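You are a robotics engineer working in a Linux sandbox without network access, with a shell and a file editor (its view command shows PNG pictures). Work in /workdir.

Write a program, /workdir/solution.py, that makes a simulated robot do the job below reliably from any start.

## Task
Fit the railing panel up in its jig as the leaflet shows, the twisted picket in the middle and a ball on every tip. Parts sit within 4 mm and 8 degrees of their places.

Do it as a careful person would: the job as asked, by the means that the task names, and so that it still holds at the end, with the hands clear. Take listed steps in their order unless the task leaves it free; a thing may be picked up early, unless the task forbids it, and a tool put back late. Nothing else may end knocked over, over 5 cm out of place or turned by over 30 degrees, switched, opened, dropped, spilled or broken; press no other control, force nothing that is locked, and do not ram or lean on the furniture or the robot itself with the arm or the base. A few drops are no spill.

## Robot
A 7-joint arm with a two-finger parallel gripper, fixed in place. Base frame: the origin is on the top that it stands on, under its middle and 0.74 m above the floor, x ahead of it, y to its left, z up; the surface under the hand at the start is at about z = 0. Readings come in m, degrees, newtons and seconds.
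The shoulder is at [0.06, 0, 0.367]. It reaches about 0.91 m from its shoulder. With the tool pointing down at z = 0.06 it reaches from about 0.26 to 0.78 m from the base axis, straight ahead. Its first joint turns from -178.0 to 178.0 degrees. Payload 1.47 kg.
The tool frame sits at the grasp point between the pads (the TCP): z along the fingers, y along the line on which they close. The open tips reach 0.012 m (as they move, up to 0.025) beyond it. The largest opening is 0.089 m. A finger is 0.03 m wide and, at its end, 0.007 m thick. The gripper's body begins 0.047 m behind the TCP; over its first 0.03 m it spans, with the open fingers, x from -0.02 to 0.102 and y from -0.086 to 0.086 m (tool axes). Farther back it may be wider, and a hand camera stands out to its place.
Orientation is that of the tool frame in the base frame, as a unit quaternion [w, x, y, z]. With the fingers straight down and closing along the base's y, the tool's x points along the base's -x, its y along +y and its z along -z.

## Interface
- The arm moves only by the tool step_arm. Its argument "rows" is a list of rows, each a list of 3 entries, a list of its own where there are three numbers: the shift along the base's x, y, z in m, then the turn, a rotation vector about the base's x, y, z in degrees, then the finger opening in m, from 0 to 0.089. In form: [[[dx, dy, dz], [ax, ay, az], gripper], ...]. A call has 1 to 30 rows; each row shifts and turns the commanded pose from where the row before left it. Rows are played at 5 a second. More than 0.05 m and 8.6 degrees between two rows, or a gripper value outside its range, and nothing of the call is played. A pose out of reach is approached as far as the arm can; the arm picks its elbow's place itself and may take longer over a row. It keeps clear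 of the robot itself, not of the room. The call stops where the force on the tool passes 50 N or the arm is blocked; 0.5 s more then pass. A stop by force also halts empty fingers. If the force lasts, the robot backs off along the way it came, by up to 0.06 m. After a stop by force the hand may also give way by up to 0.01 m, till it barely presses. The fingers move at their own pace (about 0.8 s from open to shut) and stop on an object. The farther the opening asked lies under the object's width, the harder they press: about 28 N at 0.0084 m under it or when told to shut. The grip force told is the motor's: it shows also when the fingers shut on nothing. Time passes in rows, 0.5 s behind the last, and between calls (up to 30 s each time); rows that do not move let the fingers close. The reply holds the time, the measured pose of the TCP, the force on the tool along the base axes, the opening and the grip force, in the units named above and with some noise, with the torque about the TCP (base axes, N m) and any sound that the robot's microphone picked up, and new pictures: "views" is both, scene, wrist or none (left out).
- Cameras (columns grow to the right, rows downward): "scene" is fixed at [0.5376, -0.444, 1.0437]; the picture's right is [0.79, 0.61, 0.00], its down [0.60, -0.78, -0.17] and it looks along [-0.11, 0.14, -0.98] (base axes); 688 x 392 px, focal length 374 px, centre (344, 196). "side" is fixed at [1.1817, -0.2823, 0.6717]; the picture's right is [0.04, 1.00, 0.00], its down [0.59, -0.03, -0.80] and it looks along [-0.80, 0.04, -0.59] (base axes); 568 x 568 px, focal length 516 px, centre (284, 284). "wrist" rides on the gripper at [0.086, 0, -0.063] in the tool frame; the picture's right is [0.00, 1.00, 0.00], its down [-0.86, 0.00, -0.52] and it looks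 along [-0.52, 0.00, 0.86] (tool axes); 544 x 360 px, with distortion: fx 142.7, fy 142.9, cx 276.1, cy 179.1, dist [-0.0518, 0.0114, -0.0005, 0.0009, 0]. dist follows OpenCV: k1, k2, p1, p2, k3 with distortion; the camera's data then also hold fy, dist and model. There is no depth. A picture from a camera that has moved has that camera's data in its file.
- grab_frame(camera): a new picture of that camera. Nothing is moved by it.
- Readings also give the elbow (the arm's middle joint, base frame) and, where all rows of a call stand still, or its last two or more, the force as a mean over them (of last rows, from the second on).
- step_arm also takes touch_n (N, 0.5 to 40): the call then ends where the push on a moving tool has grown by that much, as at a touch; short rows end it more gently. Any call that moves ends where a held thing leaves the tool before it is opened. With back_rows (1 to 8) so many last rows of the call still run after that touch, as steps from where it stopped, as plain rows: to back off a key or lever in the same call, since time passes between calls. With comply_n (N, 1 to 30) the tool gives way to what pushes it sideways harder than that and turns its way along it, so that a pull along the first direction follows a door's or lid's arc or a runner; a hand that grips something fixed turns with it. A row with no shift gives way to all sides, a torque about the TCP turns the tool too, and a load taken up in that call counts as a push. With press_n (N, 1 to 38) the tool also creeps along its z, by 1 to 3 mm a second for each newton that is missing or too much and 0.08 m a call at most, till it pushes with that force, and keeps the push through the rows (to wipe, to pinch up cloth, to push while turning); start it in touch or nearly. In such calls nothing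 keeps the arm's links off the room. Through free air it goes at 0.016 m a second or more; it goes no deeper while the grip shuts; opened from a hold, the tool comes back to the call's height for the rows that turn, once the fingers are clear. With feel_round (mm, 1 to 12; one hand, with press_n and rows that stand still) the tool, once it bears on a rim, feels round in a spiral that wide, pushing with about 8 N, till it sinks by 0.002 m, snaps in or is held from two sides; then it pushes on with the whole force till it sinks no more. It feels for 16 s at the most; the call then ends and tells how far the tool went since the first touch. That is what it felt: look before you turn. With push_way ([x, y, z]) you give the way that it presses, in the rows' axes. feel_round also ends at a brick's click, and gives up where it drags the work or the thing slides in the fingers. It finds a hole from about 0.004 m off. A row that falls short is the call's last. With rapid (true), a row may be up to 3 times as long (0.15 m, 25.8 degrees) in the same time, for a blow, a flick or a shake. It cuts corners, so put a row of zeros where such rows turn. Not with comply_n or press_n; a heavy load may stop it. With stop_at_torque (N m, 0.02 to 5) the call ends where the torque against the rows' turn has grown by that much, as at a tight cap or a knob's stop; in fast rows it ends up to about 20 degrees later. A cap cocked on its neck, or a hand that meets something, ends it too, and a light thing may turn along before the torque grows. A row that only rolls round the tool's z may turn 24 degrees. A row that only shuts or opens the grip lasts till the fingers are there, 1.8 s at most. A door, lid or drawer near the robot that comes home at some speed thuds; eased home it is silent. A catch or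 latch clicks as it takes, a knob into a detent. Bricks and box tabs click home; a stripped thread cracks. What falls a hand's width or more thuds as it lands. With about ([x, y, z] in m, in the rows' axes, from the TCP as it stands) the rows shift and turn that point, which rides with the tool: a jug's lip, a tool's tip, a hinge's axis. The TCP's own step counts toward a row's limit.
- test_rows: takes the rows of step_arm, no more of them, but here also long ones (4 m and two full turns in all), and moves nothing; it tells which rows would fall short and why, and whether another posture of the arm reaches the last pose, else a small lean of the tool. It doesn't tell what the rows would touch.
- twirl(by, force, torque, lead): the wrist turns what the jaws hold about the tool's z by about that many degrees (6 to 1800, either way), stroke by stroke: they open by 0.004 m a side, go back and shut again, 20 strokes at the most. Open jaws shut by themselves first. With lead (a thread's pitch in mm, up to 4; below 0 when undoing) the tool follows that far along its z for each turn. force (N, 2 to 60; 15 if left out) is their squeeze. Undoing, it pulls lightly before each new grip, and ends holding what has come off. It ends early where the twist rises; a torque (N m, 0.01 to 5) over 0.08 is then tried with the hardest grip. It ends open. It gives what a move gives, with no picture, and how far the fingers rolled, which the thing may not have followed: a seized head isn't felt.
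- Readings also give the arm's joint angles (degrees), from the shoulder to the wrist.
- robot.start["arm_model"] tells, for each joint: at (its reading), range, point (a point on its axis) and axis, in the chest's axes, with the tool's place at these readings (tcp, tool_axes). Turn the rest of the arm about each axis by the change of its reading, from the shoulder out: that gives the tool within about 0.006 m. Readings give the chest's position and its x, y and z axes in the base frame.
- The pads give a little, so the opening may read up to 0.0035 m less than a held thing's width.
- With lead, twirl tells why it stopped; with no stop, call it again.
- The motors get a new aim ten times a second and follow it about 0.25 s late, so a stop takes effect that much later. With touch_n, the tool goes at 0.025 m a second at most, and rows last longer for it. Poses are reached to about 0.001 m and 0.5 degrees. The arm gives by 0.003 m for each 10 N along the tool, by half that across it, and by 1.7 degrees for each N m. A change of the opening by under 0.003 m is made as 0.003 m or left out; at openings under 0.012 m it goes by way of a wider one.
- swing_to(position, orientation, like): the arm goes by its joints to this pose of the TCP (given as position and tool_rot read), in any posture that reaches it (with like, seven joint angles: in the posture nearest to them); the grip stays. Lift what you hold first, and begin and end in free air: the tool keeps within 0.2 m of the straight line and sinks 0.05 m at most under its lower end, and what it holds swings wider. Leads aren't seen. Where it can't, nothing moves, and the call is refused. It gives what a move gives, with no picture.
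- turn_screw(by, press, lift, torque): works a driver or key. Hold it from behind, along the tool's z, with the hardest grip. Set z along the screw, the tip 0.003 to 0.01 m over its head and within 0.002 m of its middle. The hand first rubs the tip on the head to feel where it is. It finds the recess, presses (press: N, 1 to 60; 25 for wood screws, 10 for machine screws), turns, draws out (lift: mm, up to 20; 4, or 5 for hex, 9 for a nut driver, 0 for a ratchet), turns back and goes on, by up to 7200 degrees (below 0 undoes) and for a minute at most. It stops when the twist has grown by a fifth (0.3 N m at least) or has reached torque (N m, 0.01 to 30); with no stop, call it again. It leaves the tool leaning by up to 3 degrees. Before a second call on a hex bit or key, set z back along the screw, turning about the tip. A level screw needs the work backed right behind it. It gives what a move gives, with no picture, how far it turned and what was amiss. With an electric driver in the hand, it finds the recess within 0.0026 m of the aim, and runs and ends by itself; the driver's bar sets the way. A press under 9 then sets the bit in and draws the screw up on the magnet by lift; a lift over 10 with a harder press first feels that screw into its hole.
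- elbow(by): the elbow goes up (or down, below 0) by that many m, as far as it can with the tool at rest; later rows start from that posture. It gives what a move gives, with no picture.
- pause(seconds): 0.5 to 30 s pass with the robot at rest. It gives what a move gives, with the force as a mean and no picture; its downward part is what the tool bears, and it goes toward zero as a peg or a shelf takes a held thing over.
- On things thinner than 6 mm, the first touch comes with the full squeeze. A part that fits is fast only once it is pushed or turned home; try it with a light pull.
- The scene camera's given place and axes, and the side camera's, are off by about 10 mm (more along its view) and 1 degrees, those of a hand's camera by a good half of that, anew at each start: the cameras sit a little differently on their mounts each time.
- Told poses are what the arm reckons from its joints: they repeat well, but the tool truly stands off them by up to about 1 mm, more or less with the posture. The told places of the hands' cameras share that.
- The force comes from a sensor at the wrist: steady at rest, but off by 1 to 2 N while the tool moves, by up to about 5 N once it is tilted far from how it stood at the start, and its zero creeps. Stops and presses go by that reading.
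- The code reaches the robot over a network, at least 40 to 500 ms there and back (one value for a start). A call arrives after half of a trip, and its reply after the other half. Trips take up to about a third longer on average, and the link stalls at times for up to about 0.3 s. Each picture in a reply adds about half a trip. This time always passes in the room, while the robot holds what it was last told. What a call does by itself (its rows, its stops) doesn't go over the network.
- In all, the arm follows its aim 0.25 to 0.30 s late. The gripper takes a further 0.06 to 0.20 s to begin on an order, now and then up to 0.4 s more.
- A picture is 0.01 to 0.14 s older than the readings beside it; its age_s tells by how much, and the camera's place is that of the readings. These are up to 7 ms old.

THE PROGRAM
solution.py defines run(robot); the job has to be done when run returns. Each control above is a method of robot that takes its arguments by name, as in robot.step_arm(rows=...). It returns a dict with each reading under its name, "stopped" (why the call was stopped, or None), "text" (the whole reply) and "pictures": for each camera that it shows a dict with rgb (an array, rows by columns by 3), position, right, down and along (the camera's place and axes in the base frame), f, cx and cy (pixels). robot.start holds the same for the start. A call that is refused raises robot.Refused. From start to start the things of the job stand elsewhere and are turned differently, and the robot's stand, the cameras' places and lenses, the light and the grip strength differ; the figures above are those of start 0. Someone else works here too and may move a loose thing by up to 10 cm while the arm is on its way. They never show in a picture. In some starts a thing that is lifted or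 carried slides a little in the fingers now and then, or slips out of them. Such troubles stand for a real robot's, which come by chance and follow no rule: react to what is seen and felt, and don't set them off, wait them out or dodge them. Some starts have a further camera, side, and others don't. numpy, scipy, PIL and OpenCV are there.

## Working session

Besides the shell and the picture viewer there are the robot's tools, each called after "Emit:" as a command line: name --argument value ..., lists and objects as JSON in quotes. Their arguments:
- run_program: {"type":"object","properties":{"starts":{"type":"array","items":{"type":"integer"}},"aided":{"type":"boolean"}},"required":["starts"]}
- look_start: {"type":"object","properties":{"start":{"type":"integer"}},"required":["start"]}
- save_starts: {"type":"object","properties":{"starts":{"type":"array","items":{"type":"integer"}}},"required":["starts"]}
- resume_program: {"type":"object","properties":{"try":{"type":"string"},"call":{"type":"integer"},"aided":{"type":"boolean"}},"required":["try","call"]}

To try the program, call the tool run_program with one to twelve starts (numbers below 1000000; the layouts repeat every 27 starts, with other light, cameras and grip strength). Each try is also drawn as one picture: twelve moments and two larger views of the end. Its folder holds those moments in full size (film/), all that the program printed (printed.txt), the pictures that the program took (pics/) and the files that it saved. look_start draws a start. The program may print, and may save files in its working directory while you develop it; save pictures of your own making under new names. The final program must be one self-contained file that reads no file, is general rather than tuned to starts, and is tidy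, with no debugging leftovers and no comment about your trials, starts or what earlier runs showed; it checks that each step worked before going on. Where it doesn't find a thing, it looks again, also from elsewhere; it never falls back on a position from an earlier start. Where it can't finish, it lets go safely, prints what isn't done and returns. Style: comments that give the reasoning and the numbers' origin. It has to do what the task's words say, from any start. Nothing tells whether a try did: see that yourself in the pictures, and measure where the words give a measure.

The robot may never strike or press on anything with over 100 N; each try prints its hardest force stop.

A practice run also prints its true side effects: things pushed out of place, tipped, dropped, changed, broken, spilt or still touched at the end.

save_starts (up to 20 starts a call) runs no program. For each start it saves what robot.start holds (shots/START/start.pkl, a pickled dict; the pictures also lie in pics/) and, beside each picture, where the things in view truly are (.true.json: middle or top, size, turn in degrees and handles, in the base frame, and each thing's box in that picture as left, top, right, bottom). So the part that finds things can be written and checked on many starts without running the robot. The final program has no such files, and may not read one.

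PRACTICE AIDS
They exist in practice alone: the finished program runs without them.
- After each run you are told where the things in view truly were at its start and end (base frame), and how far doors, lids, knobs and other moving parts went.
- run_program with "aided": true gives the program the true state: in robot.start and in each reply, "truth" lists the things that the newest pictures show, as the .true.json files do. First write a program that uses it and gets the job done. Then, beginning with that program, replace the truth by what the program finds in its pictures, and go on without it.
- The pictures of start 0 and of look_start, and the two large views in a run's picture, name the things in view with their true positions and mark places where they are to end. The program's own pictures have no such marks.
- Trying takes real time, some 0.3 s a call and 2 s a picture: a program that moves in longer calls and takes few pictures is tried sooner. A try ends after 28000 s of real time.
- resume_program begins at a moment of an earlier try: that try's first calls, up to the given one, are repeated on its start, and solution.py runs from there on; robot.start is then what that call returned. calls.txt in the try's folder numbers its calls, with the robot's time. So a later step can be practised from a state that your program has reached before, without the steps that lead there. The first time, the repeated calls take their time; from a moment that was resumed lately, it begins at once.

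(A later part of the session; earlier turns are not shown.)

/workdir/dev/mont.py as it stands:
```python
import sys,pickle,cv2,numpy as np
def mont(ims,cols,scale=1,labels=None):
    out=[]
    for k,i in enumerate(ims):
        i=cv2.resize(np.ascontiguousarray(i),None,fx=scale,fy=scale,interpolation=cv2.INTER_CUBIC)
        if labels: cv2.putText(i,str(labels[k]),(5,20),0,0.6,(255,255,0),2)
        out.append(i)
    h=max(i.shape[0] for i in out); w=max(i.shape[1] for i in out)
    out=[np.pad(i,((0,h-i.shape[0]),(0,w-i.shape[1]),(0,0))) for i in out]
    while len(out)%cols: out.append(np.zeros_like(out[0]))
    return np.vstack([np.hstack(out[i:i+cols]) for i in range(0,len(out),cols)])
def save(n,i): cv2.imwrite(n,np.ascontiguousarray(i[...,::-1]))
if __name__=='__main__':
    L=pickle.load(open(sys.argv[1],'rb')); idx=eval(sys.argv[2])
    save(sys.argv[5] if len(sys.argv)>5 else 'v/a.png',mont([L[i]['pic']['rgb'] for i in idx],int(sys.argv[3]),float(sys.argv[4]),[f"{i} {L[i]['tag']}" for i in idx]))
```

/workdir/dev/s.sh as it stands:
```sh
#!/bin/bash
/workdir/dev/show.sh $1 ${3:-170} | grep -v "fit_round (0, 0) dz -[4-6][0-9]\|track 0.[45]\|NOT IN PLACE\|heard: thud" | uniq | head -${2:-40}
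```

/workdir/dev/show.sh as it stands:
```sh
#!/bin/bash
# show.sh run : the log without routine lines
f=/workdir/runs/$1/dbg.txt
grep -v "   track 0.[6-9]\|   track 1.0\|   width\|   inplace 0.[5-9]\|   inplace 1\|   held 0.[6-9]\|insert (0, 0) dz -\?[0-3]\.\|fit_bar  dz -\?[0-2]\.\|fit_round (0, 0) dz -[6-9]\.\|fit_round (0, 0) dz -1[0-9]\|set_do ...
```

```bash
cd /workdir; sed -n 291,561p dev/src/40_job.py
```

```text
    def check_hold(self):
        if not self.arm.holds:
            raise Mishap(f"the {self.held.kind.name} slipped out")

    def measure(self):
        """Update where the held thing sits. Returns False if the picture does not bear it out.

        Between the pads it can sink, and swing about the jaws' line; along that line they keep it centred.
        """
        view = self.look()
        self.check_hold()
        # A bar is seen nearly end on, which tells nothing of how far it has sunk.
        seen = refine_held(view, self.held, (1.5, 0.5, 0.5 if self.held.kind in BARS else 3, 0.3, 3, 0.5))
        if seen.score > 0.45:
            self.held.pose = seen.pose.moved((self.held.middle - seen.middle) * EY)
        return seen.score > 0.45

    def release(self):
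        arm = self.arm
        arm.jaws(arm.width + 0.014)
        self.held = None
        # Upwards in the plane of the pads: a rolled hand would else lift what leans on its lower finger.
        across = arm.aim.R[:, 1]
        arm.travel(arm.drawn_in(arm.aim.moved(0.06 * (EZ - across[2] * across)), arm.angles), step=0.015)

    def is_handy(self, thing, room):
        """Whether a thing can be taken, in that room, in a way that gets it nearer to being fitted."""
        fallen = not thing.upright and thing.kind not in RAILS
        options = [option for option in (slanted_grips if fallen else grips)(thing) if option[0] < 20]
        return self.rank(thing, options, room)[0][0] < 20

    def set_down(self, avoid=None):
        """Leave the held thing on the nearest bare spot from which it will be handy, well off `avoid`."""
        arm, survey, kind, grip = self.arm, self.survey, self.held.kind, self.held.pose
        now, later = self.room(), self.room(steps=STEPS if kind in FITTINGS else None)
        # The bars travel in lanes on both sides of the jig.
        spots = [spot for spot in survey.grid[::10, ::10][now.across[0][::10, ::10] > 0.03]
                 if kind not in FITTINGS or max(np.abs(self.jig.inv()(spot)[:2]) - [0.23, 0.095]) > 0]
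        spots = [spot for spot in spots if not avoid or avoid.distance(spot) > 0.12]
        # The arm works best up to 0.62 m from its base.
        here = arm.aim(self.held.middle) * [1, 1, 0]
        here *= min(1, 0.62 / np.linalg.norm(here))
        spots.sort(key=lambda spot: np.linalg.norm(spot - here))
        axes = [self.jig.R @ turn(EZ, yaw) @ setting_axes(self.held) for yaw in range(0, 360, 30)]
        axes.sort(key=lambda R: np.linalg.norm(rotvec(R @ arm.aim.R.T)))
        for spot, R in product(spots[:250], axes):
            thing = resting(kind, spot, R @ grip.R)
            pose, thing = thing.pose @ grip.inv(), tumbled(thing)
            if (now.clearance(thing.points * [1, 1, 0]).min() > (0.025 if kind in FITTINGS else 0.012)
                    and now.ease_along([[pose.moved(z * EZ) for z in (0.04, 0, 0.06)]], arm.width + 0.014) >= 1
                    and self.is_handy(thing, later)):
                break
        else:
            raise Mishap(f"there is no room to set the {kind.name} down")
        self.cruise(pose.moved(0.04 * EZ))
        arm.travel(pose.moved(0.012 * EZ))
        arm.feel(-0.02 * EZ, 3)
        self.check_hold()
        if arm.pose.p[2] > pose.p[2] + 0.009:
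            raise Mishap(f"something is in the way of the {kind.name}")
        self.release()
        self.laid = thing
        self.loose.append(thing)

    def recover(self):
        """After a mishap: put back what is still held, and back away with open jaws."""
        arm = self.arm
        if self.held and arm.holds:
            arm.go(arm.aim.moved(0.03 * EZ), step=0.01)
            path = [pose @ self.held.pose.inv() for pose in self.way_back]
            self.cruise(path[0])
            arm.follow(path[1:-1])
            arm.go(path[-1], step=0.004, pace=4, touch_n=6)
        if arm.holds:
            arm.jaws(arm.width + 0.014)
        self.held = None
        arm.go(arm.drawn_in(arm.aim.moved(-0.05 * arm.aim.R[:, 2]), arm.angles), step=0.015)

    # ---- Fitting ---------------------------------------------------------------------------

    def holding(self, position, yaw):
        """The tool's pose that holds the part upright at that place, turned so against the jig."""
        return Pose(position, self.jig.R @ turn(EZ, yaw)) @ self.held.pose.inv()

    def insert(self, goal, yaw, step, slack):
        """Lower a rail or bar to its place; it is in if it comes within `slack` of the full depth.

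        It starts 28 mm up, for 20 mm of engagement and room for what it may have sunk in the jaws.
        """
        arm, home = self.arm, self.holding(goal, yaw)
        for peck in PECKS:
            above = home.moved(self.jig.R @ [*(step * np.array(peck)), 0.028])
            arm.settle(above)
            arm.feel(-0.036 * EZ, 8)
            self.check_hold()
            if arm.pose.p[2] < home.p[2] + slack:
                return True
            arm.travel(arm.aim.at(above.p[2]), step=0.01)
        return False

    def fit_rail(self, goal, _):
        # A rail fits either way round: it keeps the way that is nearer.
        yaw = 180 * round(heading(self.jig.R.T @ self.arm.aim.R @ self.held.axis) / 180)
        self.cruise(self.holding(goal + 0.04 * EZ, yaw))
        measured = self.measure()
        # The jig leaves the tube about 1 mm of play; the tips' tapers leave the flat rail more.
        fitted = self.insert(goal, yaw, *((1.2 * MM, 0.006) if self.held.kind is TUBE else (1.5 * MM, 0.009)))
        if not (fitted or measured):
            raise Mishap(f"the {self.held.kind.name} sits badly in the jaws")
        return fitted

    def fit_bar(self, goal, attempt):
        # A bar that was reared has the camera down beside it, and the wrist far out to that side.
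        arm, yaws = self.arm, (0, 90, 270, 180)
        paths = [[self.holding(goal + z * EZ, yaw) for z in (0.07, 0)] for yaw in yaws]
        yaw = yaws[np.argmax(np.minimum(self.room().ease_along(paths, arm.width + 0.014), 1))]
        # Its foot shows well only against bare wood: look at it in a lane beside the jig.
        side = {90: 1, 270: -1}.get(yaw, np.sign(self.jig.inv()(arm.aim.p)[1]) * (-1) ** attempt)
        self.cruise(self.holding(goal + self.jig.R @ [0, 0.06 * side, 0.07], yaw))
        self.measure()
        # It may have sunk by up to the 45 mm that the pads overlap it: feel that on the tube, beside the hole.
        beside = self.jig.R @ [-0.014 if self.jig.inv()(goal)[0] > 0.01 else 0.014, 0, TUBE_TOP - JIG_TOP]
        on_tube = self.holding(goal + beside, yaw)
        arm.travel(on_tube.moved(0.05 * EZ))
        touched = arm.feel(-0.06 * EZ, 3, step=2.5 * MM)
        self.check_hold()
        if not touched:
            raise Mishap("the tube rail is not under the bar")
        sunk = arm.pose.p[2] - on_tube.p[2]
        arm.travel(arm.aim.moved(0.012 * EZ), step=0.01)
        if sunk > 0.005:  # Then the picture was read wrongly, too.
            self.held.pose = self.held.pose @ Pose(-sunk * EZ)
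            return False
        return self.insert(goal, yaw, 2.5 * MM, 0.009)

    def fit_round(self, goal, _):
        """Put a shoe or ball on a tip. Its hole is square: turn it under a light push until it drops."""
        arm, tip = self.arm, Pose(goal).at(TIP).p
        self.cruise(self.holding(tip + 0.065 * EZ, 30))
        self.measure()
        on_tip = self.holding(tip, 30)
        # A shoe is led down until the hand's body, 47 mm behind the TCP, is 3 mm over the tips; it slides the rest.
        lowest = TIP + 0.003 - min((on_tip.R @ [x, 0, -0.047])[2] for x in (-0.02, 0.102))
        for peck in PECKS[:5]:
            above = on_tip.moved(self.jig.R @ [*(2 * MM * np.array(peck)), 0.006])
            arm.settle(above)
            arm.feel(-0.018 * EZ, 2)
            # Askew, it sinks 2 to 3 mm on the taper; in line, a ball sinks 12 mm and a shoe on and on.
            for _ in range(3):
                left = 110 - rotvec(arm.pose.R @ on_tip.R.T)[2]
                if left < 10:
                    break
                if arm.pose.p[2] > on_tip.p[2] - 0.006 and any(
                        arm.twist(self.held.pose.p, left / 2) for _ in range(2)):
                    arm.twist(self.held.pose.p, -4)
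                arm.feel((lowest - arm.aim.p[2]) * EZ, 7)
                self.check_hold()
                if arm.pose.p[2] < on_tip.p[2] - 0.008:
                    return True
            arm.travel(arm.aim.at(above.p[2] + 0.004), step=0.01)
        return False

    def fit(self):
        """Fit the held part at the first open step of its kind, measuring it anew after each failure."""
        kind = self.held.kind
        step = next((step for step in self.open_steps if step[0] is kind), None)
        if not step:
            raise Mishap(f"no {kind.name} is wanted")
        self.under_way = step
        how = self.fit_rail if kind in RAILS else self.fit_bar if kind in BARS else self.fit_round
        if not any(how(self.in_panel(*step).pose.p, attempt) for attempt in range(4)):
            raise Mishap(f"the {kind.name} does not go in")
        self.fitted.add(step)
        self.release()
        self.confirm(step)

    def confirm(self, step):
        self.under_way = step
        self.inspect(step)
        if step not in self.fitted:
            raise Mishap(f"the {step[0].name} is not in its place")
        self.under_way = None

    def clear_round(self, thing):
        """Move away the nearest part that hems a thing in. Returns False if there is none to move."""
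        for other in sorted(self.loose, key=lambda other: thing.distance(other.middle)):
            if other is not thing and other.kind in FITTINGS and thing.distance(other.middle) < 0.1:
                cost, pose = self.choose_grip(other)
                if cost < 100:
                    self.fetch(other, pose)
                    self.set_down(avoid=thing)
                    return True
        return False

    def advance(self):
        """Handle one part. Returns False if the part that is due cannot be found."""
        kind, awkward = self.open_steps[0][0], []
        if len(self.fitted) == 1:
            # Once the bars stand, the arm cannot reach low over them: fetch far fittings nearer now.
            awkward = [thing for thing in self.loose if thing.kind in FITTINGS
                       and not (thing.upright and self.is_handy(thing, self.room(thing, STEPS)))]
        thing = min(awkward, key=lambda thing: np.hypot(*thing.middle[:2])) if awkward else self.find(kind)
        if not thing:
            return False
        cost, pose = self.choose_grip(thing)
        if cost + 40 * self.failures_on(thing) > 110 and not (thing.kind in BARS and thing.on_end):
            remedies = (self.clear_round, self.rake) if thing.kind in FITTINGS else (self.rake, self.clear_round)
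            if any(remedy(thing) for remedy in remedies):
                return True
        if not pose:
            self.failures.append((thing, Pose()))
            self.loose.remove(thing)
            raise Mishap(f"the {thing.kind.name} is out of reach")
        self.fetch(thing, pose)
        if awkward or not can_fit(self.held):
            self.set_down()
        else:
            self.fit()
        return True

    def take_stock(self):
        """After a mishap. A part that fell over its place may have gone in, or be perched there."""
        self.recover()
        self.laid = self.under_way and self.inspect(self.under_way)
        if self.under_way in self.fitted:
            self.under_way = None
        self.look_round()
        if self.laid:
            self.loose.append(self.laid)

    def build(self):
        self.find_jig()
        self.look_round()
        troubled = False
        # The panel takes 14 parts; the rest of the rounds are for moving parts and for mishaps.
        for _ in range(60):
            try:
                if troubled:
                    self.take_stock()
                troubled = False
                if not self.open_steps:
                    # The balls only sit on their tips: see that none has been brushed off since.
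                    for step in STEPS[-5:]:
                        self.confirm(step)
                    return
                if not self.advance():
                    return
            except Mishap as mishap:
                print("Trying again:", mishap)
                troubled = troubled or not isinstance(mishap, Misjudged)

    def withdraw(self):
        """Put back what is held, if that can be done, and take the hand clear."""
        for move in (self.recover, lambda: self.arm.rise(0.36)):
            try:
                move()
            except (Mishap, self.robot.Refused) as trouble:
                print("While withdrawing:", trouble)


def run(robot):
    job = Job(robot)
    try:
        job.build()
    except (Mishap, robot.Refused) as trouble:
        print("Stopped:", trouble)
    job.withdraw()
    if job.open_steps:
        print("Not fitted:", ", ".join(kind.name for kind, _ in job.open_steps))
    else:
        print("The panel is fitted up.")
```

```bash
cd /workdir; for r in 110 111 122 124 129 130; do echo "== $r"; cat runs/041_start$r/printed.txt | head; dev/s.sh 041_start$r 25 170; done 2>&1 | cut -c1-170 | head -170
```

```text
== 110
The panel is fitted up.
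[c14 v5] jig [ 430.4 -264.7 0.7] 0.38 mount [ 0.5 3. -3.5]
[c70 v21] LAID 0s small[ 530 -164 30] 1.00
[c89 v24] LAID 0s shoe[ 551 -364 12] 1.00
[c157 v38] insert (0, 0) dz 21.8 [ 366 -265 187] y0 l42
[c163 v38] insert (1, 0) dz 2.2 [ 368 -264 168] y0 l42
[c247 v57] STOP swing_to the held thing left the tool
Trying again: the held thing left the tool
[c277 v68] ROUND 2s kept 6 of 6; missing 0; shoe[ 282 -394 15](z-0.24 h74) 0.92
[c292 v71] LAID 0s shoe[ 291 -385 14](z-0.10 h0) 1.00
[c307 v74] set_down dz 5.0 [ 322 -380 28] y330 l-15
[c309 v74] LAID 0s shoe[ 327 -383 12] 1.00
Trying again: the fingers met something beside the flat rail
[c361 v89] ROUND 10s kept 5 of 5; missing 0; flat [ 422 -499 4] 0.91
[c393 v98] held 0.56 d [ 0.2 -0.1 -0.3] [ 0.1 0.8 -0. ] err[0.4 0.1 1.4] tilt 0
The panel is fitted up.
[c522 v124] END t=1005 cpu=76
== 111
The panel is fitted up.
[c14 v5] jig [ 430.3 -264.6 0.4] 0.46 mount [-9.3 0.8 0.5]
[c70 v21] LAID 0s large[ 530 -164 35] 1.00
Trying again: the fingers met something beside the flat rail
[c269 v66] ROUND 10s kept 5 of 5; missing 0; flat [ 347 -471 11](z0.77 h176) 0.62
Trying again: the fingers met something beside the flat rail
[c298 v76] ROUND 11s kept 5 of 5; missing 0; flat [ 347 -472 10](z0.83 h175) 0.62
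[c312 v79] set_down dz 9.7 [ 381 -485 35] y180 l-0
Trying again: something is in the way of the flat rail
[c337 v87] ROUND 9s kept 5 of 5; missing 0; flat [ 346 -479 11](z0.54 h176) 0.61
[c337 v87] UNSEEN punched flat rail [0.346, -0.471, 0.013] -4.0 90
[c355 v90] LAID 1s flat [ 291 -405 4] 1.00
[c408 v103] track 0.33 d [ 0.1 -0.2 0. ] err[ 0.5 -0.9 2.2] tilt 0
The panel is fitted up.
[c517 v125] END t=1050 cpu=93
== 122
The panel is fitted up.
[c14 v5] jig [ 430. -264.3 0.5] -0.00 mount [-4.5 2. 3.4]
[c71 v21] LAID 0s large[ 530 -164 35] 1.00
[c86 v24] LAID 0s shoe[ 590 -164 12] 1.00
[c142 v37] STOP swing_to the held thing left the tool
Trying again: the held thing left the tool
[c172 v48] ROUND 11s kept 10 of 10; missing 0; twist[ 417 -172 8](z0.00 h176) 0.91
[c183 v52] held 0.55 d [-0.6 0. -0.3] [ 0.7 -0.1 0.3] err[ 0.6 -0.4 2.5] tilt 0
[c228 v61] STOP step_arm stopped in row 4: the held thing left the tool
[c248 v69] ROUND 11s kept 8 of 8; missing 0; plain[ 417 -171 6](z0.00 h176) 0.69
[c263 v72] LAID 1s plain[ 390 -144 7](z-0.00 h30) 1.00
[c275 v75] STOP swing_to the held thing left the tool
Trying again: the held thing left the tool
[c295 v83] ROUND 12s kept 8 of 8; missing 0; plain[ 414 -131 6](z0.00 h30) 0.93
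[c312 v86] LAID 1s plain[ 390 -124 7](z0.00 h30) 1.00
[c312 v86] FETCH t=666 plain[ 390 -124 7](z0.00 h30) 1.00 cost 17 [465 -81 28] y30 l55
[c393 v101] FETCH t=830 flat [ 342 -472 11](z0.81 h176) 0.77 cost 21 [ 343 -472 27] y356 l8
Trying again: the fingers met something beside the flat rail
[c419 v111] ROUND 10s kept 5 of 5; missing 0; flat [ 342 -472 11](z0.80 h176) 0.65
[c432 v114] set_down dz 10.9 [ 380 -484 37] y180 l-0
Trying again: something is in the way of the flat rail
[c458 v122] ROUND 10s kept 5 of 5; missing 0; flat [ 341 -481 11](z0.56 h176) 0.59
[c458 v122] UNSEEN punched flat rail [0.342, -0.471, 0.013] -4.0 90
[c476 v125] LAID 1s flat [ 290 -404 4] 1.00
The panel is fitted up.
[c634 v160] END t=1314 cpu=122
== 124
The panel is fitted up.
[c14 v5] jig [ 429.6 -264.1 0.3] 0.16 mount [-3. 4.1 1.9]
[c62 v21] track 0.03 d [-0.5 -0.9 0. ] err[-67.5 7.1 -0. ] tilt 0
Trying again: the shoe is not where it was
[c82 v29] ROUND 2s kept 12 of 12; missing 0; shoe[ 723 -271 12] 1.00
[c99 v32] LAID 0s shoe[ 530 -364 12] 1.00
[c161 v46] held 0.56 d [-0.6 0. -0.5] [0.1 0.4 0. ] err[0.4 0.3 1.5] tilt 0
[c181 v50] STOP swing_to the held thing left the tool
Trying again: the held thing left the tool
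[c212 v61] ROUND 11s kept 9 of 9; missing 0; twist[ 389 -217 8](z0.00 h0) 0.61
[c234 v66] FETCH t=492 twist[ 389 -217 8](z0.00 h0) 0.61 cost 199 [ 394 -217 31] y180 l-20
[c234 v66] RAKE [ 396 -222 43] y270 l-20
[c266 v76] ROUND 11s kept 8 of 8; missing 0; twist[ 389 -177 8](z0.00 h177) 0.71
[c273 v79] track 0.39 d [-0.2 -0.7 0. ] err[-0.3 -1.1 -0.5] tilt 90
[c281 v79] LAID 0s twist[ 390 -164 8](z0.00 h-150) 1.00
[c340 v89] FETCH t=705 shoe[ 723 -271 12] 1.08 cost 11 [ 723 -270 27] y129 l8
Trying again: the fingers met something beside the flat rail
[c393 v104] ROUND 10s kept 5 of 5; missing 0; flat [ 509 -474 11](z0.79 h8) 0.68
[c408 v107] LAID 0s flat [ 450 -384 4] 1.00
Trying again: the flat rail rests otherwise than it seemed
[c420 v111] STOP step_arm stopped in row 4: the held thing left the tool
[c440 v119] ROUND 11s kept 5 of 5; missing 0; flat [ 448 -383 13](z0.00 h0) 0.95
[c458 v122] LAID 0s flat [ 430 -384 4] 1.00
[c573 v146] fit_round (0, 0) dz -2.0 [ 430 -264 214] y30 l-0
The panel is fitted up.
[c624 v157] END t=1271 cpu=111
== 129
The panel is fitted up.
[c14 v5] jig [ 430.3 -264.2 0.6] 0.28 mount [ 2.8 2.9 -0.5]
[c75 v21] LAID 0s large[ 630 -164 34] 1.00
[c92 v24] LAID 0s shoe[ 510 -364 12] 1.00
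[c105 v28] held 0.51 d [-1.1 0. 0. ] [ 0. -0.6 -0. ] err[ 1.1 0.4 33.2] tilt 0
[c107 v28] fit_bar dz 32.0 [ 546 -264 217] y360 l1
[c156 v38] STOP swing_to the held thing left the tool
Trying again: the held thing left the tool
[c186 v49] ROUND 2s kept 10 of 10; missing 0; plain[ 160 -169 97] 0.60
[c186 v49] UNSEEN plain picket [0.164, -0.174, 0.094] 0.0 4
[c197 v53] held 0.40 d [0. 0. 0.] [0. 0. 0.] err[-4.6 0.8 3.7] tilt 4
[c199 v53] fit_bar dz 3.3 [ 379 -264 188] y0 l35
[c202 v53] insert (0, 0) dz 23.2 [ 366 -264 188] y0 l35
[c206 v53] insert (1, 0) dz 23.4 [ 368 -264 188] y0 l35
[c209 v53] insert (-1, 0) dz 23.0 [ 364 -264 188] y0 l35
[c213 v53] insert (0, 1) dz 23.1 [ 366 -262 188] y0 l35
[c216 v53] insert (0, -1) dz 23.2 [ 366 -266 188] y0 l35
[c219 v53] insert (2, 0) dz 23.2 [ 371 -264 188] y0 l35
[c223 v53] insert (-2, 0) dz 22.9 [ 361 -264 188] y0 l35
[c227 v54] held 0.57 d [-3.2 0. -2.4] [-0.1 -2.4 -0.2] err[ 0.3 -0.5 3.9] tilt 2
[c229 v54] fit_bar dz 3.2 [ 379 -264 188] y360 l37
[c249 v59] held 0.58 d [-1. 0. -0.7] [ 0.2 -0.1 0.2] err[ 0.4 -0.2 1.8] tilt 0
[c349 v79] insert (0, 0) dz 23.4 [ 428 -264 215] y180 l-0
[c353 v79] insert (1, 0) dz 4.1 [ 430 -264 195] y180 l-0
[c365 v83] track 0.29 d [-0.7 0.2 0.1] err[-1.7 0.1 0.6] tilt 0
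[c391 v88] track 0.39 d [ 0.3 -0.2 0. ] err[0.6 0.2 2.1] tilt 0
== 130
The panel is fitted up.
[c14 v5] jig [ 430.3 -264.3 -0.1] 0.09 mount [-2.5 1. -3.6]
[c72 v21] LAID 0s large[ 570 -364 34] 1.00
[c89 v24] LAID 0s large[ 670 -164 34] 1.00
[c108 v27] LAID 1s shoe[ 510 -364 12] 1.00
[c171 v41] held 1.00 d [-0.7 0. -0.4] [0.1 0.2 0.1] err[ 1.3 -0.1 1.4] tilt 0
[c240 v56] held 1.00 d [-0.6 -0. -0.5] [ 0. -2.1 0. ] err[ 0.3 -0.1 0.8] tilt 0
[c291 v65] STOP step_arm stopped in row 3: the held thing left the tool
[c321 v76] ROUND 10s kept 5 of 5; missing 0; flat [ 507 -447 16] 0.82
The panel is fitted up.
[c486 v111] END t=888 cpu=75
```

```bash
cd /workdir; cat dev/debug.py; cat dev/show.sh
```

```text
# ---- development only ----
import pickle, sys, time
np.set_printoptions(suppress=True, linewidth=170, precision=1)
JOINTS = open('joints.txt', 'w'); LOG = []; CALLS = [0]; OUT = open('dbg.txt', 'w'); DROP = globals().get('DROP', 0); RESUME = globals().get('RESUME')
_KINDS = {'tube': TUBE, 'flat': FLAT, 'post': POST, 'plain': PLAIN, 'twisted': TWISTED, 'shoe': SHOE, 'large': LARGE, 'small': SMALL}
_print = print
def print(*a): _print(*a, file=OUT, flush=True); a[0].startswith('Trying') or _print(*a)
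def _things(r):
    t = r.get('truth'); return (t['things'] if isinstance(t, dict) else t) or []
def _true(r, kind, p):
    ts = [t for t in _things(r) if any(k in t['name'] and alike(K) is alike(kind) for k, K in _KINDS.items())]
    return min(ts, key=lambda t: np.linalg.norm(np.array(t['centre']) - p)) if ts else None
def _centre(t):
    return t.pose([0, 0, {SHOE: .0115, LARGE: .026, SMALL: .0205}.get(t.kind, 0)])
def _err(r, t):
    tr = _true(r, t.kind, _centre(t))
    return '' if not tr else 'err%s tilt %s' % ((_centre(t) - tr['centre']) * 1000, tr['tilt'])
def _p(*a): _print('[c%d v%d]' % (CALLS[0], len(LOG) - 1), *a, file=OUT, flush=True)
def _d(t): return '%s%s%s %.2f' % (t.kind.name[:5], str(np.round(t.middle * 1000).astype(int)).replace('  ', ' '), '' if t.upright else '(z%.2f h%.0f)' % (t.pose.R[2, 2], heading(t.axis)), t.score)
def _pose(p): return '%s y%.0f l%.0f' % (np.round(p.p * 1000).astype(int), (heading(p.R[:, 1]) - 90) % 360, np.degrees(np.arcsin(p.R[2, 0]))) if p else None
def _pack(t): return t and (t.kind.name, t.pose.p, t.pose.R)
class _Robot:
    def __init__(s, r): s.r = r; s.start = r.start; s.Refused = r.Refused
    def __getattr__(s, n):
        def f(**k):
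            CALLS[0] += 1; r = getattr(s.r, n)(**k)
            if n == 'test_rows':
                return r
            _print(CALLS[0], n, '%.1f' % r['time'], np.round(np.array(r['position']) * 1000).astype(int), np.round(r['joint angles']).astype(int), np.round(np.array(r['joint angles']) - k['like']).astype(int) if 'like' in k else '', 'g%.1f' % (r['grip_width'] * 1000), file=JOINTS, flush=True)
            for l in r['text'].split('\n'):
                if (':' not in l or 'heard' in l or 'sound' in l) and l.strip(): _p('TEXT', n, l[:200])
            if r['stopped'] and 'touch_n' not in k and 'stop_at_torque' not in k: _p('STOP', n, r['stopped'][:100])
            return r
        return f
_iip = is_in_place
def is_in_place(view, thing, others):
    lean = 0.7 * (thing.kind in BARS); seen = refine([view], thing, [1.5, 1.5, 1, lean, lean, 0], (3, 2, 1.5), others=others); ok = _iip(view, thing, others)
    _p('   inplace' if ok else '   NOT IN PLACE', '%.2f' % seen.score, thing.kind.name, (seen.middle - thing.middle) * 1000); return ok
_Job = Job
class Job(_Job):
    def __init__(s, robot):
        if RESUME:
            robot.start.update({k: v for k, v in RESUME['start'].items() if k not in robot.start})
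            robot.start['pictures'] = robot.step_arm(rows=[[[0, 0, 0], [0, 0, 0], min(robot.start['grip_width'], .089)]], views='wrist')['pictures']
        super().__init__(_Robot(robot)); global JOB; JOB = s
        s.rng = np.random.default_rng(int(robot.start['pictures']['wrist']['rgb'].sum()) + int(DROP * 1000)); s.dropped = set()
    def view(s):
        r = s.arm.reply; f = sys._getframe(1)
        while f.f_code.co_name in ('look', '<listcomp>', 'look_from'): f = f.f_back
        LOG.append(dict(tag=f.f_code.co_name, pic=r['pictures']['wrist'], p=s.arm.pose.p, R=s.arm.pose.R, g=s.arm.width, truth=_things(r), q=r['joint angles'], elbow=r['elbow'], call=CALLS[0],
                        held=_pack(s.held), fitted=[(k.name, h) for k, h in s.fitted], loose=[_pack(t) for t in s.loose]))
        s.last = r
        return super().view()
    def find_jig(s):
        if RESUME:
            R = RESUME; s.jig = Pose(*R['jig']); s.eye.mount = Pose(*R['mount']); s.eye.wood = np.array(R['wood'], np.float32); s.first_clutter = np.zeros((400, 510))
            s.fitted = {st for st in STEPS if [st[0].name, st[1]] in R['fitted']}; s.arm.first_pose = Pose(*R['first'])
            s.arm.go(s.arm.aim.moved(-0.05 * s.arm.aim.R[:, 2]), step=0.015); return
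        super().find_jig(); _p('jig', s.jig.p * 1000, '%.2f' % heading(s.jig.R[:, 0]), 'mount', (s.eye.mount.p - s.eye.told.p) * 1000)
    def look_round(s, *a):
        t0 = time.process_time(); old = list(s.loose); super().look_round(*a)
        _p('ROUND %.0fs' % (time.process_time() - t0), 'kept %d of %d;' % (sum(t in s.loose for t in old), len(old)), 'missing %d;' % (len(s.open_steps) - len(s.loose)), '; '.join(_d(t) for t in s.loose if t not in old))
        seen = {}
        for l in LOG[-8:]: seen.update({(t['name'], tuple(t['centre'])): t for t in l['truth']})
        for t in seen.values():
            if any(k in t['name'] for k in _KINDS) and min([np.linalg.norm(_centre(x) - t['centre']) for x in s.loose + s.panel(s.fitted)]) > .006: _p('   UNSEEN', t['name'], t['centre'], t['yaw'], t['tilt'])
    def choose_grip(s, t):
        c, p = super().choose_grip(t); _p('FETCH t=%.0f' % s.arm.reply['time'], _d(t), 'cost %.0f' % c, _pose(p)); return c, p
    def approach(s, t, p):
        if sys._getframe(1).f_code.co_name == 'rake': _p('RAKE', _pose(p))
        return super().approach(t, p)
    def track(s, view, thing, pose, whole=True):
        seen = fit_closely(view, thing, [other for other in s.loose if other.distance(thing.middle) < 0.1]); LOG[-1]['thing'] = _pack(thing)
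        _p('   track %.2f' % seen.score, 'holes %.2f roll %.0f' % (holes_match([view], seen), np.degrees(np.arcsin(.9999 * seen.pose.R[2, 1]))) if thing.kind in RAILS else '', 'd', (seen.middle - thing.middle) * 1000, _err(s.last, seen))
        return super().track(view, thing, pose, whole)
    def identify(s, t, k):
        _p('   width %.1f' % (s.arm.width * 1000)); return super().identify(t, k)
    def look(s, *g):
        s.lv = super().look(*g); return s.lv
    def measure(s):
        h0 = Thing(s.held.kind, s.held.pose); g0 = h0.pose; ok = super().measure(); view = s.lv; g = s.held.pose; sup = refine_held(view, h0, (1.5, 0.5, 0.5 if h0.kind in BARS else 3, 0.3, 3, 0.5)).score
        _p('   held %.2f' % sup, 'd', (g.p - g0.p) * 1000, rotvec(g.R @ g0.R.T), _err(s.last, Thing(s.held.kind, view.tool @ g))); return ok
    def cruise(s, goal):
        if s.held and sys._getframe(1).f_code.co_name.startswith('fit') and s.held.kind not in s.dropped and s.rng.random() < DROP:
            s.dropped.add(s.held.kind); a, b, q = s.room().route(goal, s.held); s.arm.travel(a); q = s.arm.angles + s.rng.random() * (q - s.arm.angles)
            s.arm.swing(Pose(*[x[0] for x in s.arm.chain(q[None])[2:]]), q); s.arm.jaws(s.arm.width + .012); _p('DROP', s.held.kind.name, _pose(s.arm.pose)); raise Mishap('test drop')
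        super().cruise(goal)
    def set_down(s, avoid=None):
        t0 = time.process_time(); super().set_down(avoid); _p('LAID %.0fs' % (time.process_time() - t0), _d(s.laid))
    def check_hold(s):
        who = sys._getframe(1)
        if who.f_code.co_name in ('insert', 'fit_round', 'set_down', 'fit_bar'):
            l = who.f_locals; ref = l.get('home') or l.get('on_tip') or l.get('on_tube') or l.get('pose')
            _p('   %s' % who.f_code.co_name, l.get('peck', ''), 'dz %.1f' % ((s.arm.pose.p[2] - ref.p[2]) * 1000), _pose(s.arm.pose))
        super().check_hold()
_run = run
def run(robot):
    try: _run(robot)
    finally:
        _p('END t=%.0f cpu=%.0f' % (JOB.arm.reply['time'], time.process_time()))
        pickle.dump(LOG, open('log.pkl', 'wb')); a = JOB.arm
        if JOB.jig: pickle.dump(dict(jig=(JOB.jig.p, JOB.jig.R), mount=(JOB.eye.mount.p, JOB.eye.mount.R), wood=JOB.eye.wood, first=(a.first_pose.p, a.first_pose.R),
                                     start={k: robot.start[k] for k in ('arm_model', 'chest position')}), open('cal.pkl', 'wb'))
#!/bin/bash
# show.sh run : the log without routine lines
f=/workdir/runs/$1/dbg.txt
grep -v "   track 0.[6-9]\|   track 1.0\|   width\|   inplace 0.[5-9]\|   inplace 1\|   held 0.[6-9]\|insert (0, 0) dz -\?[0-3]\.\|fit_bar  dz -\?[0-2]\.\|fit_round (0, 0) dz -[6-9]\.\|fit_round (0, 0) dz -1[0-9]\|set_down  dz -\?[0-2]\." $f | grep -v "FETCH.*cost [0-9] \|FETCH.*cost [1-7][0-9] .*l[0-4][0-9]\?$\|ROUND.*kept 0 of 0; missing 0\|^Trying again: stopped in row [0-9]*: the held"| sed 's/; the commanded pose is now the measured one//; s/  */ /g' | cut -c1-${2:-170}
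```

```bash
cd /workdir; ls runs/041_start111 runs/041_start111/film; grep -n "flat" runs/041_start111/dbg.txt | cut -c1-200; sed -n '/FETCH.*flat/,$p' runs/041_start111/dbg.txt | head -50 | cut -c1-180
```

```text
runs/041_start111:
cal.pkl
calls.txt
dbg.txt
film
film.png
joints.txt
log.pkl
pics
printed.txt
solution.py

runs/041_start111/film:
00_0s.png
01_34s.png
02_100s.png
03_129s.png
04_182s.png
05_262s.png
06_360s.png
07_497s.png
08_683s.png
09_800s.png
10_936s.png
11_1050s.png
2:[c33 v13] ROUND 35s kept 0 of 0; missing 0; plain[ 170 -274  96] 0.88; end p[ 170 -374  99] 0.83; end p[ 170 -324  99] 0.83; plain[ 170 -174  96] 0.71; twist[ 170 -224  96] 0.60; tube [ 387 -376  10
80:[c243 v56] FETCH t=505 flat [ 347 -471  11](z0.77 h176) 0.63 cost 5 [ 347 -471   25] y176 l0
83:Trying again: the fingers met something beside the flat rail
84:[c269 v66] ROUND 10s kept 5 of 5; missing 0; flat [ 347 -471  11](z0.77 h176) 0.62
85:[c269 v66] FETCH t=556 flat [ 347 -471  11](z0.77 h176) 0.62 cost 33 [ 342 -470   29] y176 l28
88:Trying again: the fingers met something beside the flat rail
89:[c298 v76] ROUND 11s kept 5 of 5; missing 0; flat [ 347 -472  10](z0.83 h175) 0.62
90:[c298 v76] FETCH t=621 flat [ 347 -472  10](z0.83 h175) 0.62 cost 35 [ 377 -474   24] y175 l0
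96:Trying again: something is in the way of the flat rail
97:[c337 v87] ROUND 9s kept 5 of 5; missing 0; flat [ 346 -479  11](z0.54 h176) 0.61
98:[c337 v87]    UNSEEN punched flat rail [0.346, -0.471, 0.013] -4.0 90
99:[c337 v87] FETCH t=705 flat [ 346 -479  11](z0.54 h176) 0.61 cost 5 [ 346 -479   36] y176 l0
105:[c355 v90] LAID 1s flat [ 291 -405  4] 1.00
106:[c355 v90] FETCH t=750 flat [ 291 -405  4] 1.00 cost 8 [ 291 -405   25] y210 l0
113:[c375 v95]    inplace 0.53 flat rail [-0.2 -0.1  1. ]
[c243 v56] FETCH t=505 flat [ 347 -471  11](z0.77 h176) 0.63 cost 5 [ 347 -471   25] y176 l0
[c247 v57]    track 0.66 holes 0.44 roll -39 d [-1.  -0.1  0.1] err[-0.  -0.6 -0.2] tilt 39
[c248 v58]    track 0.68 holes 0.42 roll -38 d [-0.5 -0.3  0. ] err[-0.5 -0.9 -0.2] tilt 39
Trying again: the fingers met something beside the flat rail
[c269 v66] ROUND 10s kept 5 of 5; missing 0; flat [ 347 -471  11](z0.77 h176) 0.62
[c269 v66] FETCH t=556 flat [ 347 -471  11](z0.77 h176) 0.62 cost 33 [ 342 -470   29] y176 l28
[c273 v67]    track 0.77 holes 0.52 roll -39 d [-0.3 -0.2  0.1] err[ 0.4 -0.7 -0.2] tilt 39
[c274 v68]    track 0.74 holes 0.52 roll -38 d [-0.1 -0.5  0. ] err[ 0.3 -1.2 -0.2] tilt 39
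Trying again: the fingers met something beside the flat rail
[c298 v76] ROUND 11s kept 5 of 5; missing 0; flat [ 347 -472  10](z0.83 h175) 0.62
[c298 v76] FETCH t=621 flat [ 347 -472  10](z0.83 h175) 0.62 cost 35 [ 377 -474   24] y175 l0
[c303 v77]    track 0.69 holes 0.49 roll -39 d [-0.9  0.9  2.3] err[ 0.4 -0.8  0.9] tilt 39
[c304 v78]    track 0.71 holes 0.45 roll -38 d [-0.  -0.2  0. ] err[ 0.4 -1.   0.9] tilt 39
[c306 v79]    track 0.70 holes 0.43 roll -38 d [-0.4  0.   0. ] err[ 0.  -1.   0.9] tilt 39
[c307 v79]    width 24.3
[c312 v79]    set_down  dz 9.7 [ 381 -485   35] y180 l-0
Trying again: something is in the way of the flat rail
[c337 v87] ROUND 9s kept 5 of 5; missing 0; flat [ 346 -479  11](z0.54 h176) 0.61
[c337 v87]    UNSEEN punched flat rail [0.346, -0.471, 0.013] -4.0 90
[c337 v87] FETCH t=705 flat [ 346 -479  11](z0.54 h176) 0.61 cost 5 [ 346 -479   36] y176 l0
[c342 v88]    track 0.86 holes 0.00 roll 89 d [-0.1  8.1  2.4] err[-0.4  0.6  0.1] tilt 90
[c343 v89]    track 0.88 holes 0.00 roll 89 d [ 0.4 -1.   0. ] err[-0.1 -0.4  0.1] tilt 90
[c345 v90]    track 0.94 holes 0.00 roll 89 d [ 0.1 -0.2  0. ] err[ 0.1 -0.6  0.1] tilt 90
[c346 v90]    width 8.0
[c353 v90]    set_down  dz -0.3 [ 300 -420   31] y30 l-0
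[c355 v90] LAID 1s flat [ 291 -405  4] 1.00
[c355 v90] FETCH t=750 flat [ 291 -405  4] 1.00 cost 8 [ 291 -405   25] y210 l0
[c359 v91]    track 0.95 holes 0.91 roll 0 d [ 3.5 -6.1  0. ] err[-0.   0.2  0. ] tilt 0
[c360 v92]    track 0.87 holes 0.74 roll 0 d [-0.6 -0.6  0. ] err[-0.6 -0.4  0. ] tilt 0
[c362 v93]    track 0.67 holes 0.53 roll 0 d [ 0.2 -0.2  0. ] err[-0.4 -0.7  0. ] tilt 0
[c363 v93]    width 24.7
[c367 v94]    held 0.76 d [ 0.6  0.  -1.1] [-0.  -0.3 -0.1] err[0.1 0.3 1.1] tilt 0
[c370 v94]    insert (0, 0) dz 1.0 [ 430 -265  194] y180 l0
[c375 v95]    inplace 0.53 flat rail [-0.2 -0.1  1. ]
[c375 v95] FETCH t=790 large[ 530 -164  35] 1.04 cost 0 [ 530 -164   35] y163 l0
[c379 v96]    track 0.98  d [ 1.1 -0.4 -0. ] err[-0.9 -0.6  0.5] tilt 0
[c380 v97]    track 0.92  d [ 0.2 -0.3  0. ] err[-0.8 -0.9  0.5] tilt 0
[c382 v98]    track 0.49  d [-0.6  0.5  0.1] err[-1.4 -0.4  0.6] tilt 0
[c383 v98]    width 35.3
[c387 v99]    held 0.64 d [ 0.5  0.  -0.6] [-0.   0.6  0. ] err[0.9 0.1 1.6] tilt 0
[c393 v99]    fit_round (0, 0) dz -10.5 [ 300 -265  211] y82 l-0
[c398 v100]    inplace 0.82 large ball [-0.2  0.5  0.1]
[c398 v100] FETCH t=834 large[ 674 -305  36] 1.05 cost 0 [ 674 -305   36] y156 l0
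[c404 v101]    track 0.93  d [-0.8 -0.7 -0. ] err[-1.  -0.6  2.2] tilt 0
[c405 v102]    track 0.79  d [ 1.4 -0.1 -0. ] err[ 0.4 -0.6  2.2] tilt 0
[c408 v103]    track 0.33  d [ 0.1 -0.2  0. ] err[ 0.5 -0.9  2.2] tilt 0
[c409 v103]    width 35.3
[c414 v104]    held 0.82 d [ 0.4 -0.1  0.4] [ 0.1  0.3 -0. ] err[ 0.2 -0.5  2.3] tilt 0
[c422 v104]    fit_round (0, 0) dz -10.4 [ 560 -264  211] y60 l-0
[c427 v105]    inplace 0.79 large ball [-0.3 -0.   0.2]
```

```bash
cd /workdir; cat dev/t38.py; cat dev/lib.py; cat dev/t17.py
```

```text
# tracked views: t38 run i1 i2 ...
from lib import *
L,mk,eye,jig=loadjob(sys.argv[1]); ims=[]
for i in map(int,sys.argv[2:]):
    l=L[i]; v=mk(l); ts=[fit_closely(v,tracked(l),[])] if 'thing' in l else []
    im=draw(v,ts,2)[:620,170:930].copy(); cv2.putText(im,'%d %s'%(i,l['tag']),(3,15),0,.6,(255,255,0),1); ims.append(cv2.resize(im,None,fx=.66,fy=.66,interpolation=cv2.INTER_AREA))
    if ts: print(i,[(t.t['centre'],t.t['yaw'],t.t['tilt']) for t in truth(l) if alike(t.kind) is alike(ts[0].kind)][:2],ts[0].middle*1000,l['p']*1000)
n=min(3,len(ims)); ims+=[0*ims[0]]*(-len(ims)%n)
cv2.imwrite('/tmp/a.png',np.vstack([np.hstack(ims[i:i+n]) for i in range(0,len(ims),n)])[...,::-1])
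import glob,pickle,sys,time
sys.path.insert(0,'/workdir/dev')
from mont import mont,save
for f in sorted(glob.glob('/workdir/dev/src/*.py')): exec(compile(open(f).read(),f,'exec'))
np.set_printoptions(suppress=True,linewidth=170,precision=1)
KINDS={'tube':TUBE,'flat':FLAT,'post':POST,'plain':PLAIN,'twisted':TWISTED,'shoe':SHOE,'large':LARGE,'small':SMALL}
def truth(l):
    out=[]
    for t in l['truth']:
        for k,K in KINDS.items():
            if k in t['name']:
                c=np.array(t['centre'],float)
                if K in(SHOE,LARGE,SMALL) and t['tilt']<20: c[2]-=t['size'][2]/2
                th=Thing(K,Pose(c,turn(EZ,t['yaw']))); th.t=t; out.append(th)
    return out
def loadrun(run,cal=True):
    L=pickle.load(open(f'/workdir/runs/{run}/log.pkl','rb')); eye=Eye(Pose(L[0]['p'],L[0]['R']),L[0]['pic'])
    mk=lambda l: View(eye,l['pic'],l['p'],l['g'])
    v=mk(L[0]); jig=blue_plates(v)[0][1]; eye.wood=wood_colour(v,jig); j0=jig
    if cal: jig,s=calibrate([mk(l) for l in L if l['tag'] in('survey','cal')][:11],jig); print(run,'jig',j0.p*1000,jig.p*1000,'%.2f'%heading(jig.R[:,0]),'mount',(eye.mount.p-eye.told.p)*1000,rotvec(eye.mount.R@eye.told.R.T)*10,'sup %.2f'%s)
    return L,mk,eye,jig
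def draw(v,things,sc=3,held=False,box=None,r=2):
    im=cv2.resize(np.clip(v.data['rgb']*(170/v.eye.wood.max())*(0.6+0.4*v.clear[...,None]),0,255).astype(np.uint8),None,fx=sc,fy=sc,interpolation=cv2.INTER_CUBIC); al=[]
    for t in things:
        P,uv,n=silhouette(v,t.kind,(v.eye.mount if held else v.camera).inv()@t.pose); al.append(uv)
        for a in uv: cv2.circle(im,tuple(((a+.5)*sc-.5).round().astype(int)),1,(0,255,0),-1)
    if box=='auto':
        c=np.clip(v.pixels((v.eye.mount if held else v.camera).inv()(things[0].middle)),40,[500,320]).astype(int); box=(c[0]-40,c[1]-40,c[0]+40,c[1]+40)
    return im[box[1]*sc:box[3]*sc,box[0]*sc:box[2]*sc] if box else im
RUNS=['018_start1','018_start9','021_start20','021_start12','021_start5','021_start23']
def loadjob(run):
    L=pickle.load(open(f'/workdir/runs/{run}/log.pkl','rb')); c=pickle.load(open(f'/workdir/runs/{run}/cal.pkl','rb'))
    eye=Eye(Pose(L[0]['p'],L[0]['R']),L[0]['pic']); eye.mount=Pose(*c['mount']); eye.wood=c['wood']
    return L,(lambda l: View(eye,l['pic'],l['p'],l['g'])),eye,Pose(*c['jig'])
BYNAME={k.name:k for k in KINDS.values()}
def tracked(l): n,p,R=l['thing']; return Thing(BYNAME[n],Pose(p,R))
# offline look_round on logged views: python3 dev/t17.py run first [plan]
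import sys; sys.path.insert(0,'/workdir/dev')
from lib import *
run,first=sys.argv[1],int(sys.argv[2]); L,mk,eye,jig=loadjob(run)
class Rb:
    start=pickle.load(open('/workdir/shots/0/start.pkl','rb'))
def d(t): return '%s%s%s %.2f' % (t.kind.name[:5], np.round(t.middle * 1000).astype(int), '' if t.upright else '(z%.2f h%.0f)' % (t.pose.R[2, 2],heading(t.axis)), t.score)
J=Job(Rb); J.eye=eye; J.jig=jig; J.fitted={(BYNAME[n],h) for n,h in L[first]['fitted']}
J.arm.rise=lambda *a:None; F0=J.fitted; J.fitted=set(); J.look_from=lambda *a:[mk(l) for l in L[6:14]]; J.first_clutter=np.zeros((400,510))
if first>6: J.look_round(); J.first_clutter=J.clutter
J.fitted=F0; J.loose=[Thing(BYNAME[n],Pose(p,R)) for n,p,R in L[first].get('loose',[])]; old=list(J.loose)
J.look_from=lambda *a:[mk(l) for l in L[first:first+8]]; J.arm.rise=lambda *a:None
_sel=select
def select(found,wanted,k):
    print('  cand:','; '.join(d(t) for t in sorted(found,key=lambda t:-t.score)[:7])); return _sel(found,wanted,k)
t0=time.time(); import lib; lib.select=select; J.look_round(); print('%.0fs'%(time.time()-t0),'new:','; '.join(d(t) for t in J.loose if t not in old))
seen={}
for l in L[first:first+8]: seen.update({(t['name'],tuple(t['centre'])):t for t in l['truth']})
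for t in seen.values():
    if any(k in t['name'] for k in KINDS) and min([np.linalg.norm(x.pose([0,0,{SHOE:.0115,LARGE:.026,SMALL:.0205}.get(x.kind,0)])-t['centre']) for x in J.loose+J.panel(J.fitted)])>.005: print('UNSEEN',t['name'],t['centre'],t['yaw'],t['tilt'])
ps=lambda p:'%s y%.0f l%.0f'%(np.round(p.p*1000).astype(int),(heading(p.R[:,1])-90)%360,np.degrees(np.arcsin(p.R[2,0]))) if p else None
if len(sys.argv)>3:
    for t in J.loose:
        if sys.argv[3] in t.kind.name:
            t0=time.time(); c,p=J.choose_grip(t); print(d(t),'%.0f'%c,ps(p),'%.1fs'%(time.time()-t0)); room=J.room(without=t)
            if t.kind not in FITTINGS and not t.on_end:
                for w in room.ways_to_rake(t): print('  way',w,[('%.0f'%c,ps(p)) for c,p in J.rank(t,rakes(t,w),room,w)[:2]])
```

```bash
cd /workdir/dev; export OMP_NUM_THREADS=1; python3 t38.py 041_start111 57 58 67 68 77 79 88 89 90; sed -n 243,313p ../runs/041_start111/joints.txt | cut -c1-110 | grep -v swing_to
```

```text
57 [([0.346, -0.47, 0.011], -4.0, 39)] [ 346.1 -470.7   10.8] [ 346.7 -470.4  144.5]
58 [([0.346, -0.47, 0.011], -4.0, 39)] [ 345.5 -471.    10.8] [ 345.4 -470.5   84.6]
67 [([0.346, -0.47, 0.011], -4.0, 39)] [ 346.5 -470.8   10.8] [ 285.6 -465.6  134.8]
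68 [([0.346, -0.47, 0.011], -4.0, 39)] [ 346.3 -471.2   10.8] [ 313.1 -468.3   81.9]
77 [([0.346, -0.47, 0.011], -4.0, 39)] [ 346.5 -470.9   11.9] [ 377.2 -474.4  143.6]
79 [([0.346, -0.47, 0.011], -4.0, 39)] [ 346.1 -471.    11.9] [ 376.4 -473.2   26. ]
88 [([0.346, -0.471, 0.013], -4.0, 90)] [ 345.8 -470.5   13.1] [ 345.8 -477.9  156.8]
89 [([0.346, -0.471, 0.013], -4.0, 90)] [ 346.2 -471.5   13.1] [ 345.  -470.4   98.8]
90 [([0.346, -0.471, 0.013], -4.0, 90)] [ 346.5 -471.6   13.1] [ 345.6 -471.4   39. ]
243 step_arm 504.6 [ 365 -265  271] [-39  -8  -2 136   0  52  49]  g60.0
244 step_arm 506.3 [ 365 -265  270] [-39  -8  -2 136   0  52  49]  g36.1
246 step_arm 510.8 [ 347 -471  144] [-57  30  -2 109   2  42 -55]  g36.1
247 step_arm 512.1 [ 347 -470  144] [-57  30  -2 109   2  42 -55]  g36.1
248 step_arm 514.1 [ 345 -470   85] [-57  37  -2 109   2  34 -56]  g36.1
249 step_arm 515.8 [ 346 -471   65] [-57  39  -2 108   2  32 -56]  g36.1
250 step_arm 518.5 [ 346 -471   37] [-57  43  -2 107   2  30 -56]  g36.5
251 step_arm 520.1 [ 346 -471   87] [-57  36  -2 109   2  35 -56]  g36.1
252 step_arm 522.2 [ 346 -471  281] [-56  18  -3 102   1  60 -55]  g88.5
254 step_arm 526.3 [ 470 -344  301] [-50   5   6 121  20  42 -58]  g88.5
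256 step_arm 529.1 [ 640 -224  300] [-24  16   1 109  18  33 -36]  g88.5
258 step_arm 531.9 [ 641 -424  300] [-40  38   0  75  21  50 -52]  g88.5
260 step_arm 536.6 [ 710 -244  300] [-13  44  -4  60 -18  71  80]  g88.5
263 step_arm 542.0 [ 431 -285  300] [-24  -5  -7 131 -25  46  75]  g88.5
265 step_arm 546.7 [ 271 -334  280] [-54 -11  -4 137  -1  54 -57]  g88.5
267 step_arm 550.5 [ 270 -365  280] [-57  -6  -3 131   0  55 -15]  g88.5
269 step_arm 555.5 [ 280 -335  281] [-57 -10   0 136   0  54 123]  g88.5
270 step_arm 567.2 [ 280 -335  281] [-57 -10   0 136   0  54 123]  g36.5
272 step_arm 574.1 [ 285 -466  135] [ -73   24    3  124   53   31 -112]  g36.5
273 step_arm 575.4 [ 286 -466  135] [ -73   24    3  124   53   31 -112]  g36.5
274 step_arm 577.3 [ 313 -468   82] [ -72   33    7  120   58   25 -116]  g36.5
275 step_arm 579.0 [ 323 -469   64] [ -72   36    8  118   60   23 -117]  g36.5
276 step_arm 580.4 [ 323 -470   64] [ -72   36    8  118   59   23 -117]  g36.5
277 step_arm 581.7 [ 322 -469   65] [ -72   36    8  118   60   23 -117]  g36.5
278 step_arm 584.3 [ 334 -470   41] [ -72   41    9  115   61   21 -119]  g36.9
279 step_arm 585.9 [ 311 -468   85] [ -73   33    7  120   58   25 -116]  g36.5
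280 step_arm 587.9 [ 311 -468  280] [-68   8  -2 120  37  46 -91]  g88.5
282 step_arm 591.4 [ 410 -275  281] [-42 -10  -1 141  23  36 -60]  g88.5
284 step_arm 594.9 [ 580 -154  281] [-18   4   0 129  18  24 -32]  g88.5
286 step_arm 597.5 [ 580 -354  280] [-38  21   0 105  25  37 -56]  g88.5
289 step_arm 603.5 [ 650 -174  281] [-10  28   0  90 -22  61  90]  g88.5
292 step_arm 608.1 [ 370 -215  280] [-27 -21   0 149 -25  45  80]  g88.5
294 step_arm 613.0 [ 210 -265  261] [-61 -28   1 155   0  53 -61]  g88.5
296 step_arm 616.0 [ 210 -295  261] [-63 -22   0 150   0  52 -18]  g88.5
298 step_arm 620.9 [ 220 -265  260] [-59 -27   0 154   0  53 121]  g88.5
299 step_arm 634.0 [ 220 -265  260] [-59 -27   0 154   0  53 121]  g36.9
302 step_arm 640.8 [ 378 -475  144] [-55  33  -2 104   1  44 -52]  g36.9
303 step_arm 642.1 [ 377 -474  144] [-55  33  -2 104   1  44 -52]  g36.9
304 step_arm 644.0 [ 376 -473   86] [-55  39  -1 104   1  37 -52]  g36.9
305 step_arm 645.8 [ 377 -474   66] [-55  42  -1 103   1  35 -53]  g36.9
306 step_arm 648.9 [ 376 -473   26] [-55  47  -1 102   1  31 -53]  g36.9
307 step_arm 651.2 [ 376 -473   26] [-55  47  -1 102   1  31 -53]  g24.3
308 step_arm 652.8 [ 376 -473   65] [-55  42  -1 104   1  35 -53]  g8.0
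309 step_arm 654.0 [ 376 -473   65] [-55  42  -1 104   1  35 -53]  g8.0
311 step_arm 656.1 [ 381 -484   37] [-56  48   0  99   0  34 -56]  g8.0
312 step_arm 657.6 [ 381 -485   35] [-56  48   0  98   0  34 -56]  g8.0
313 step_arm 659.0 [ 381 -484   65] [-56  44   0 100   0  37 -56]  g8.0
```

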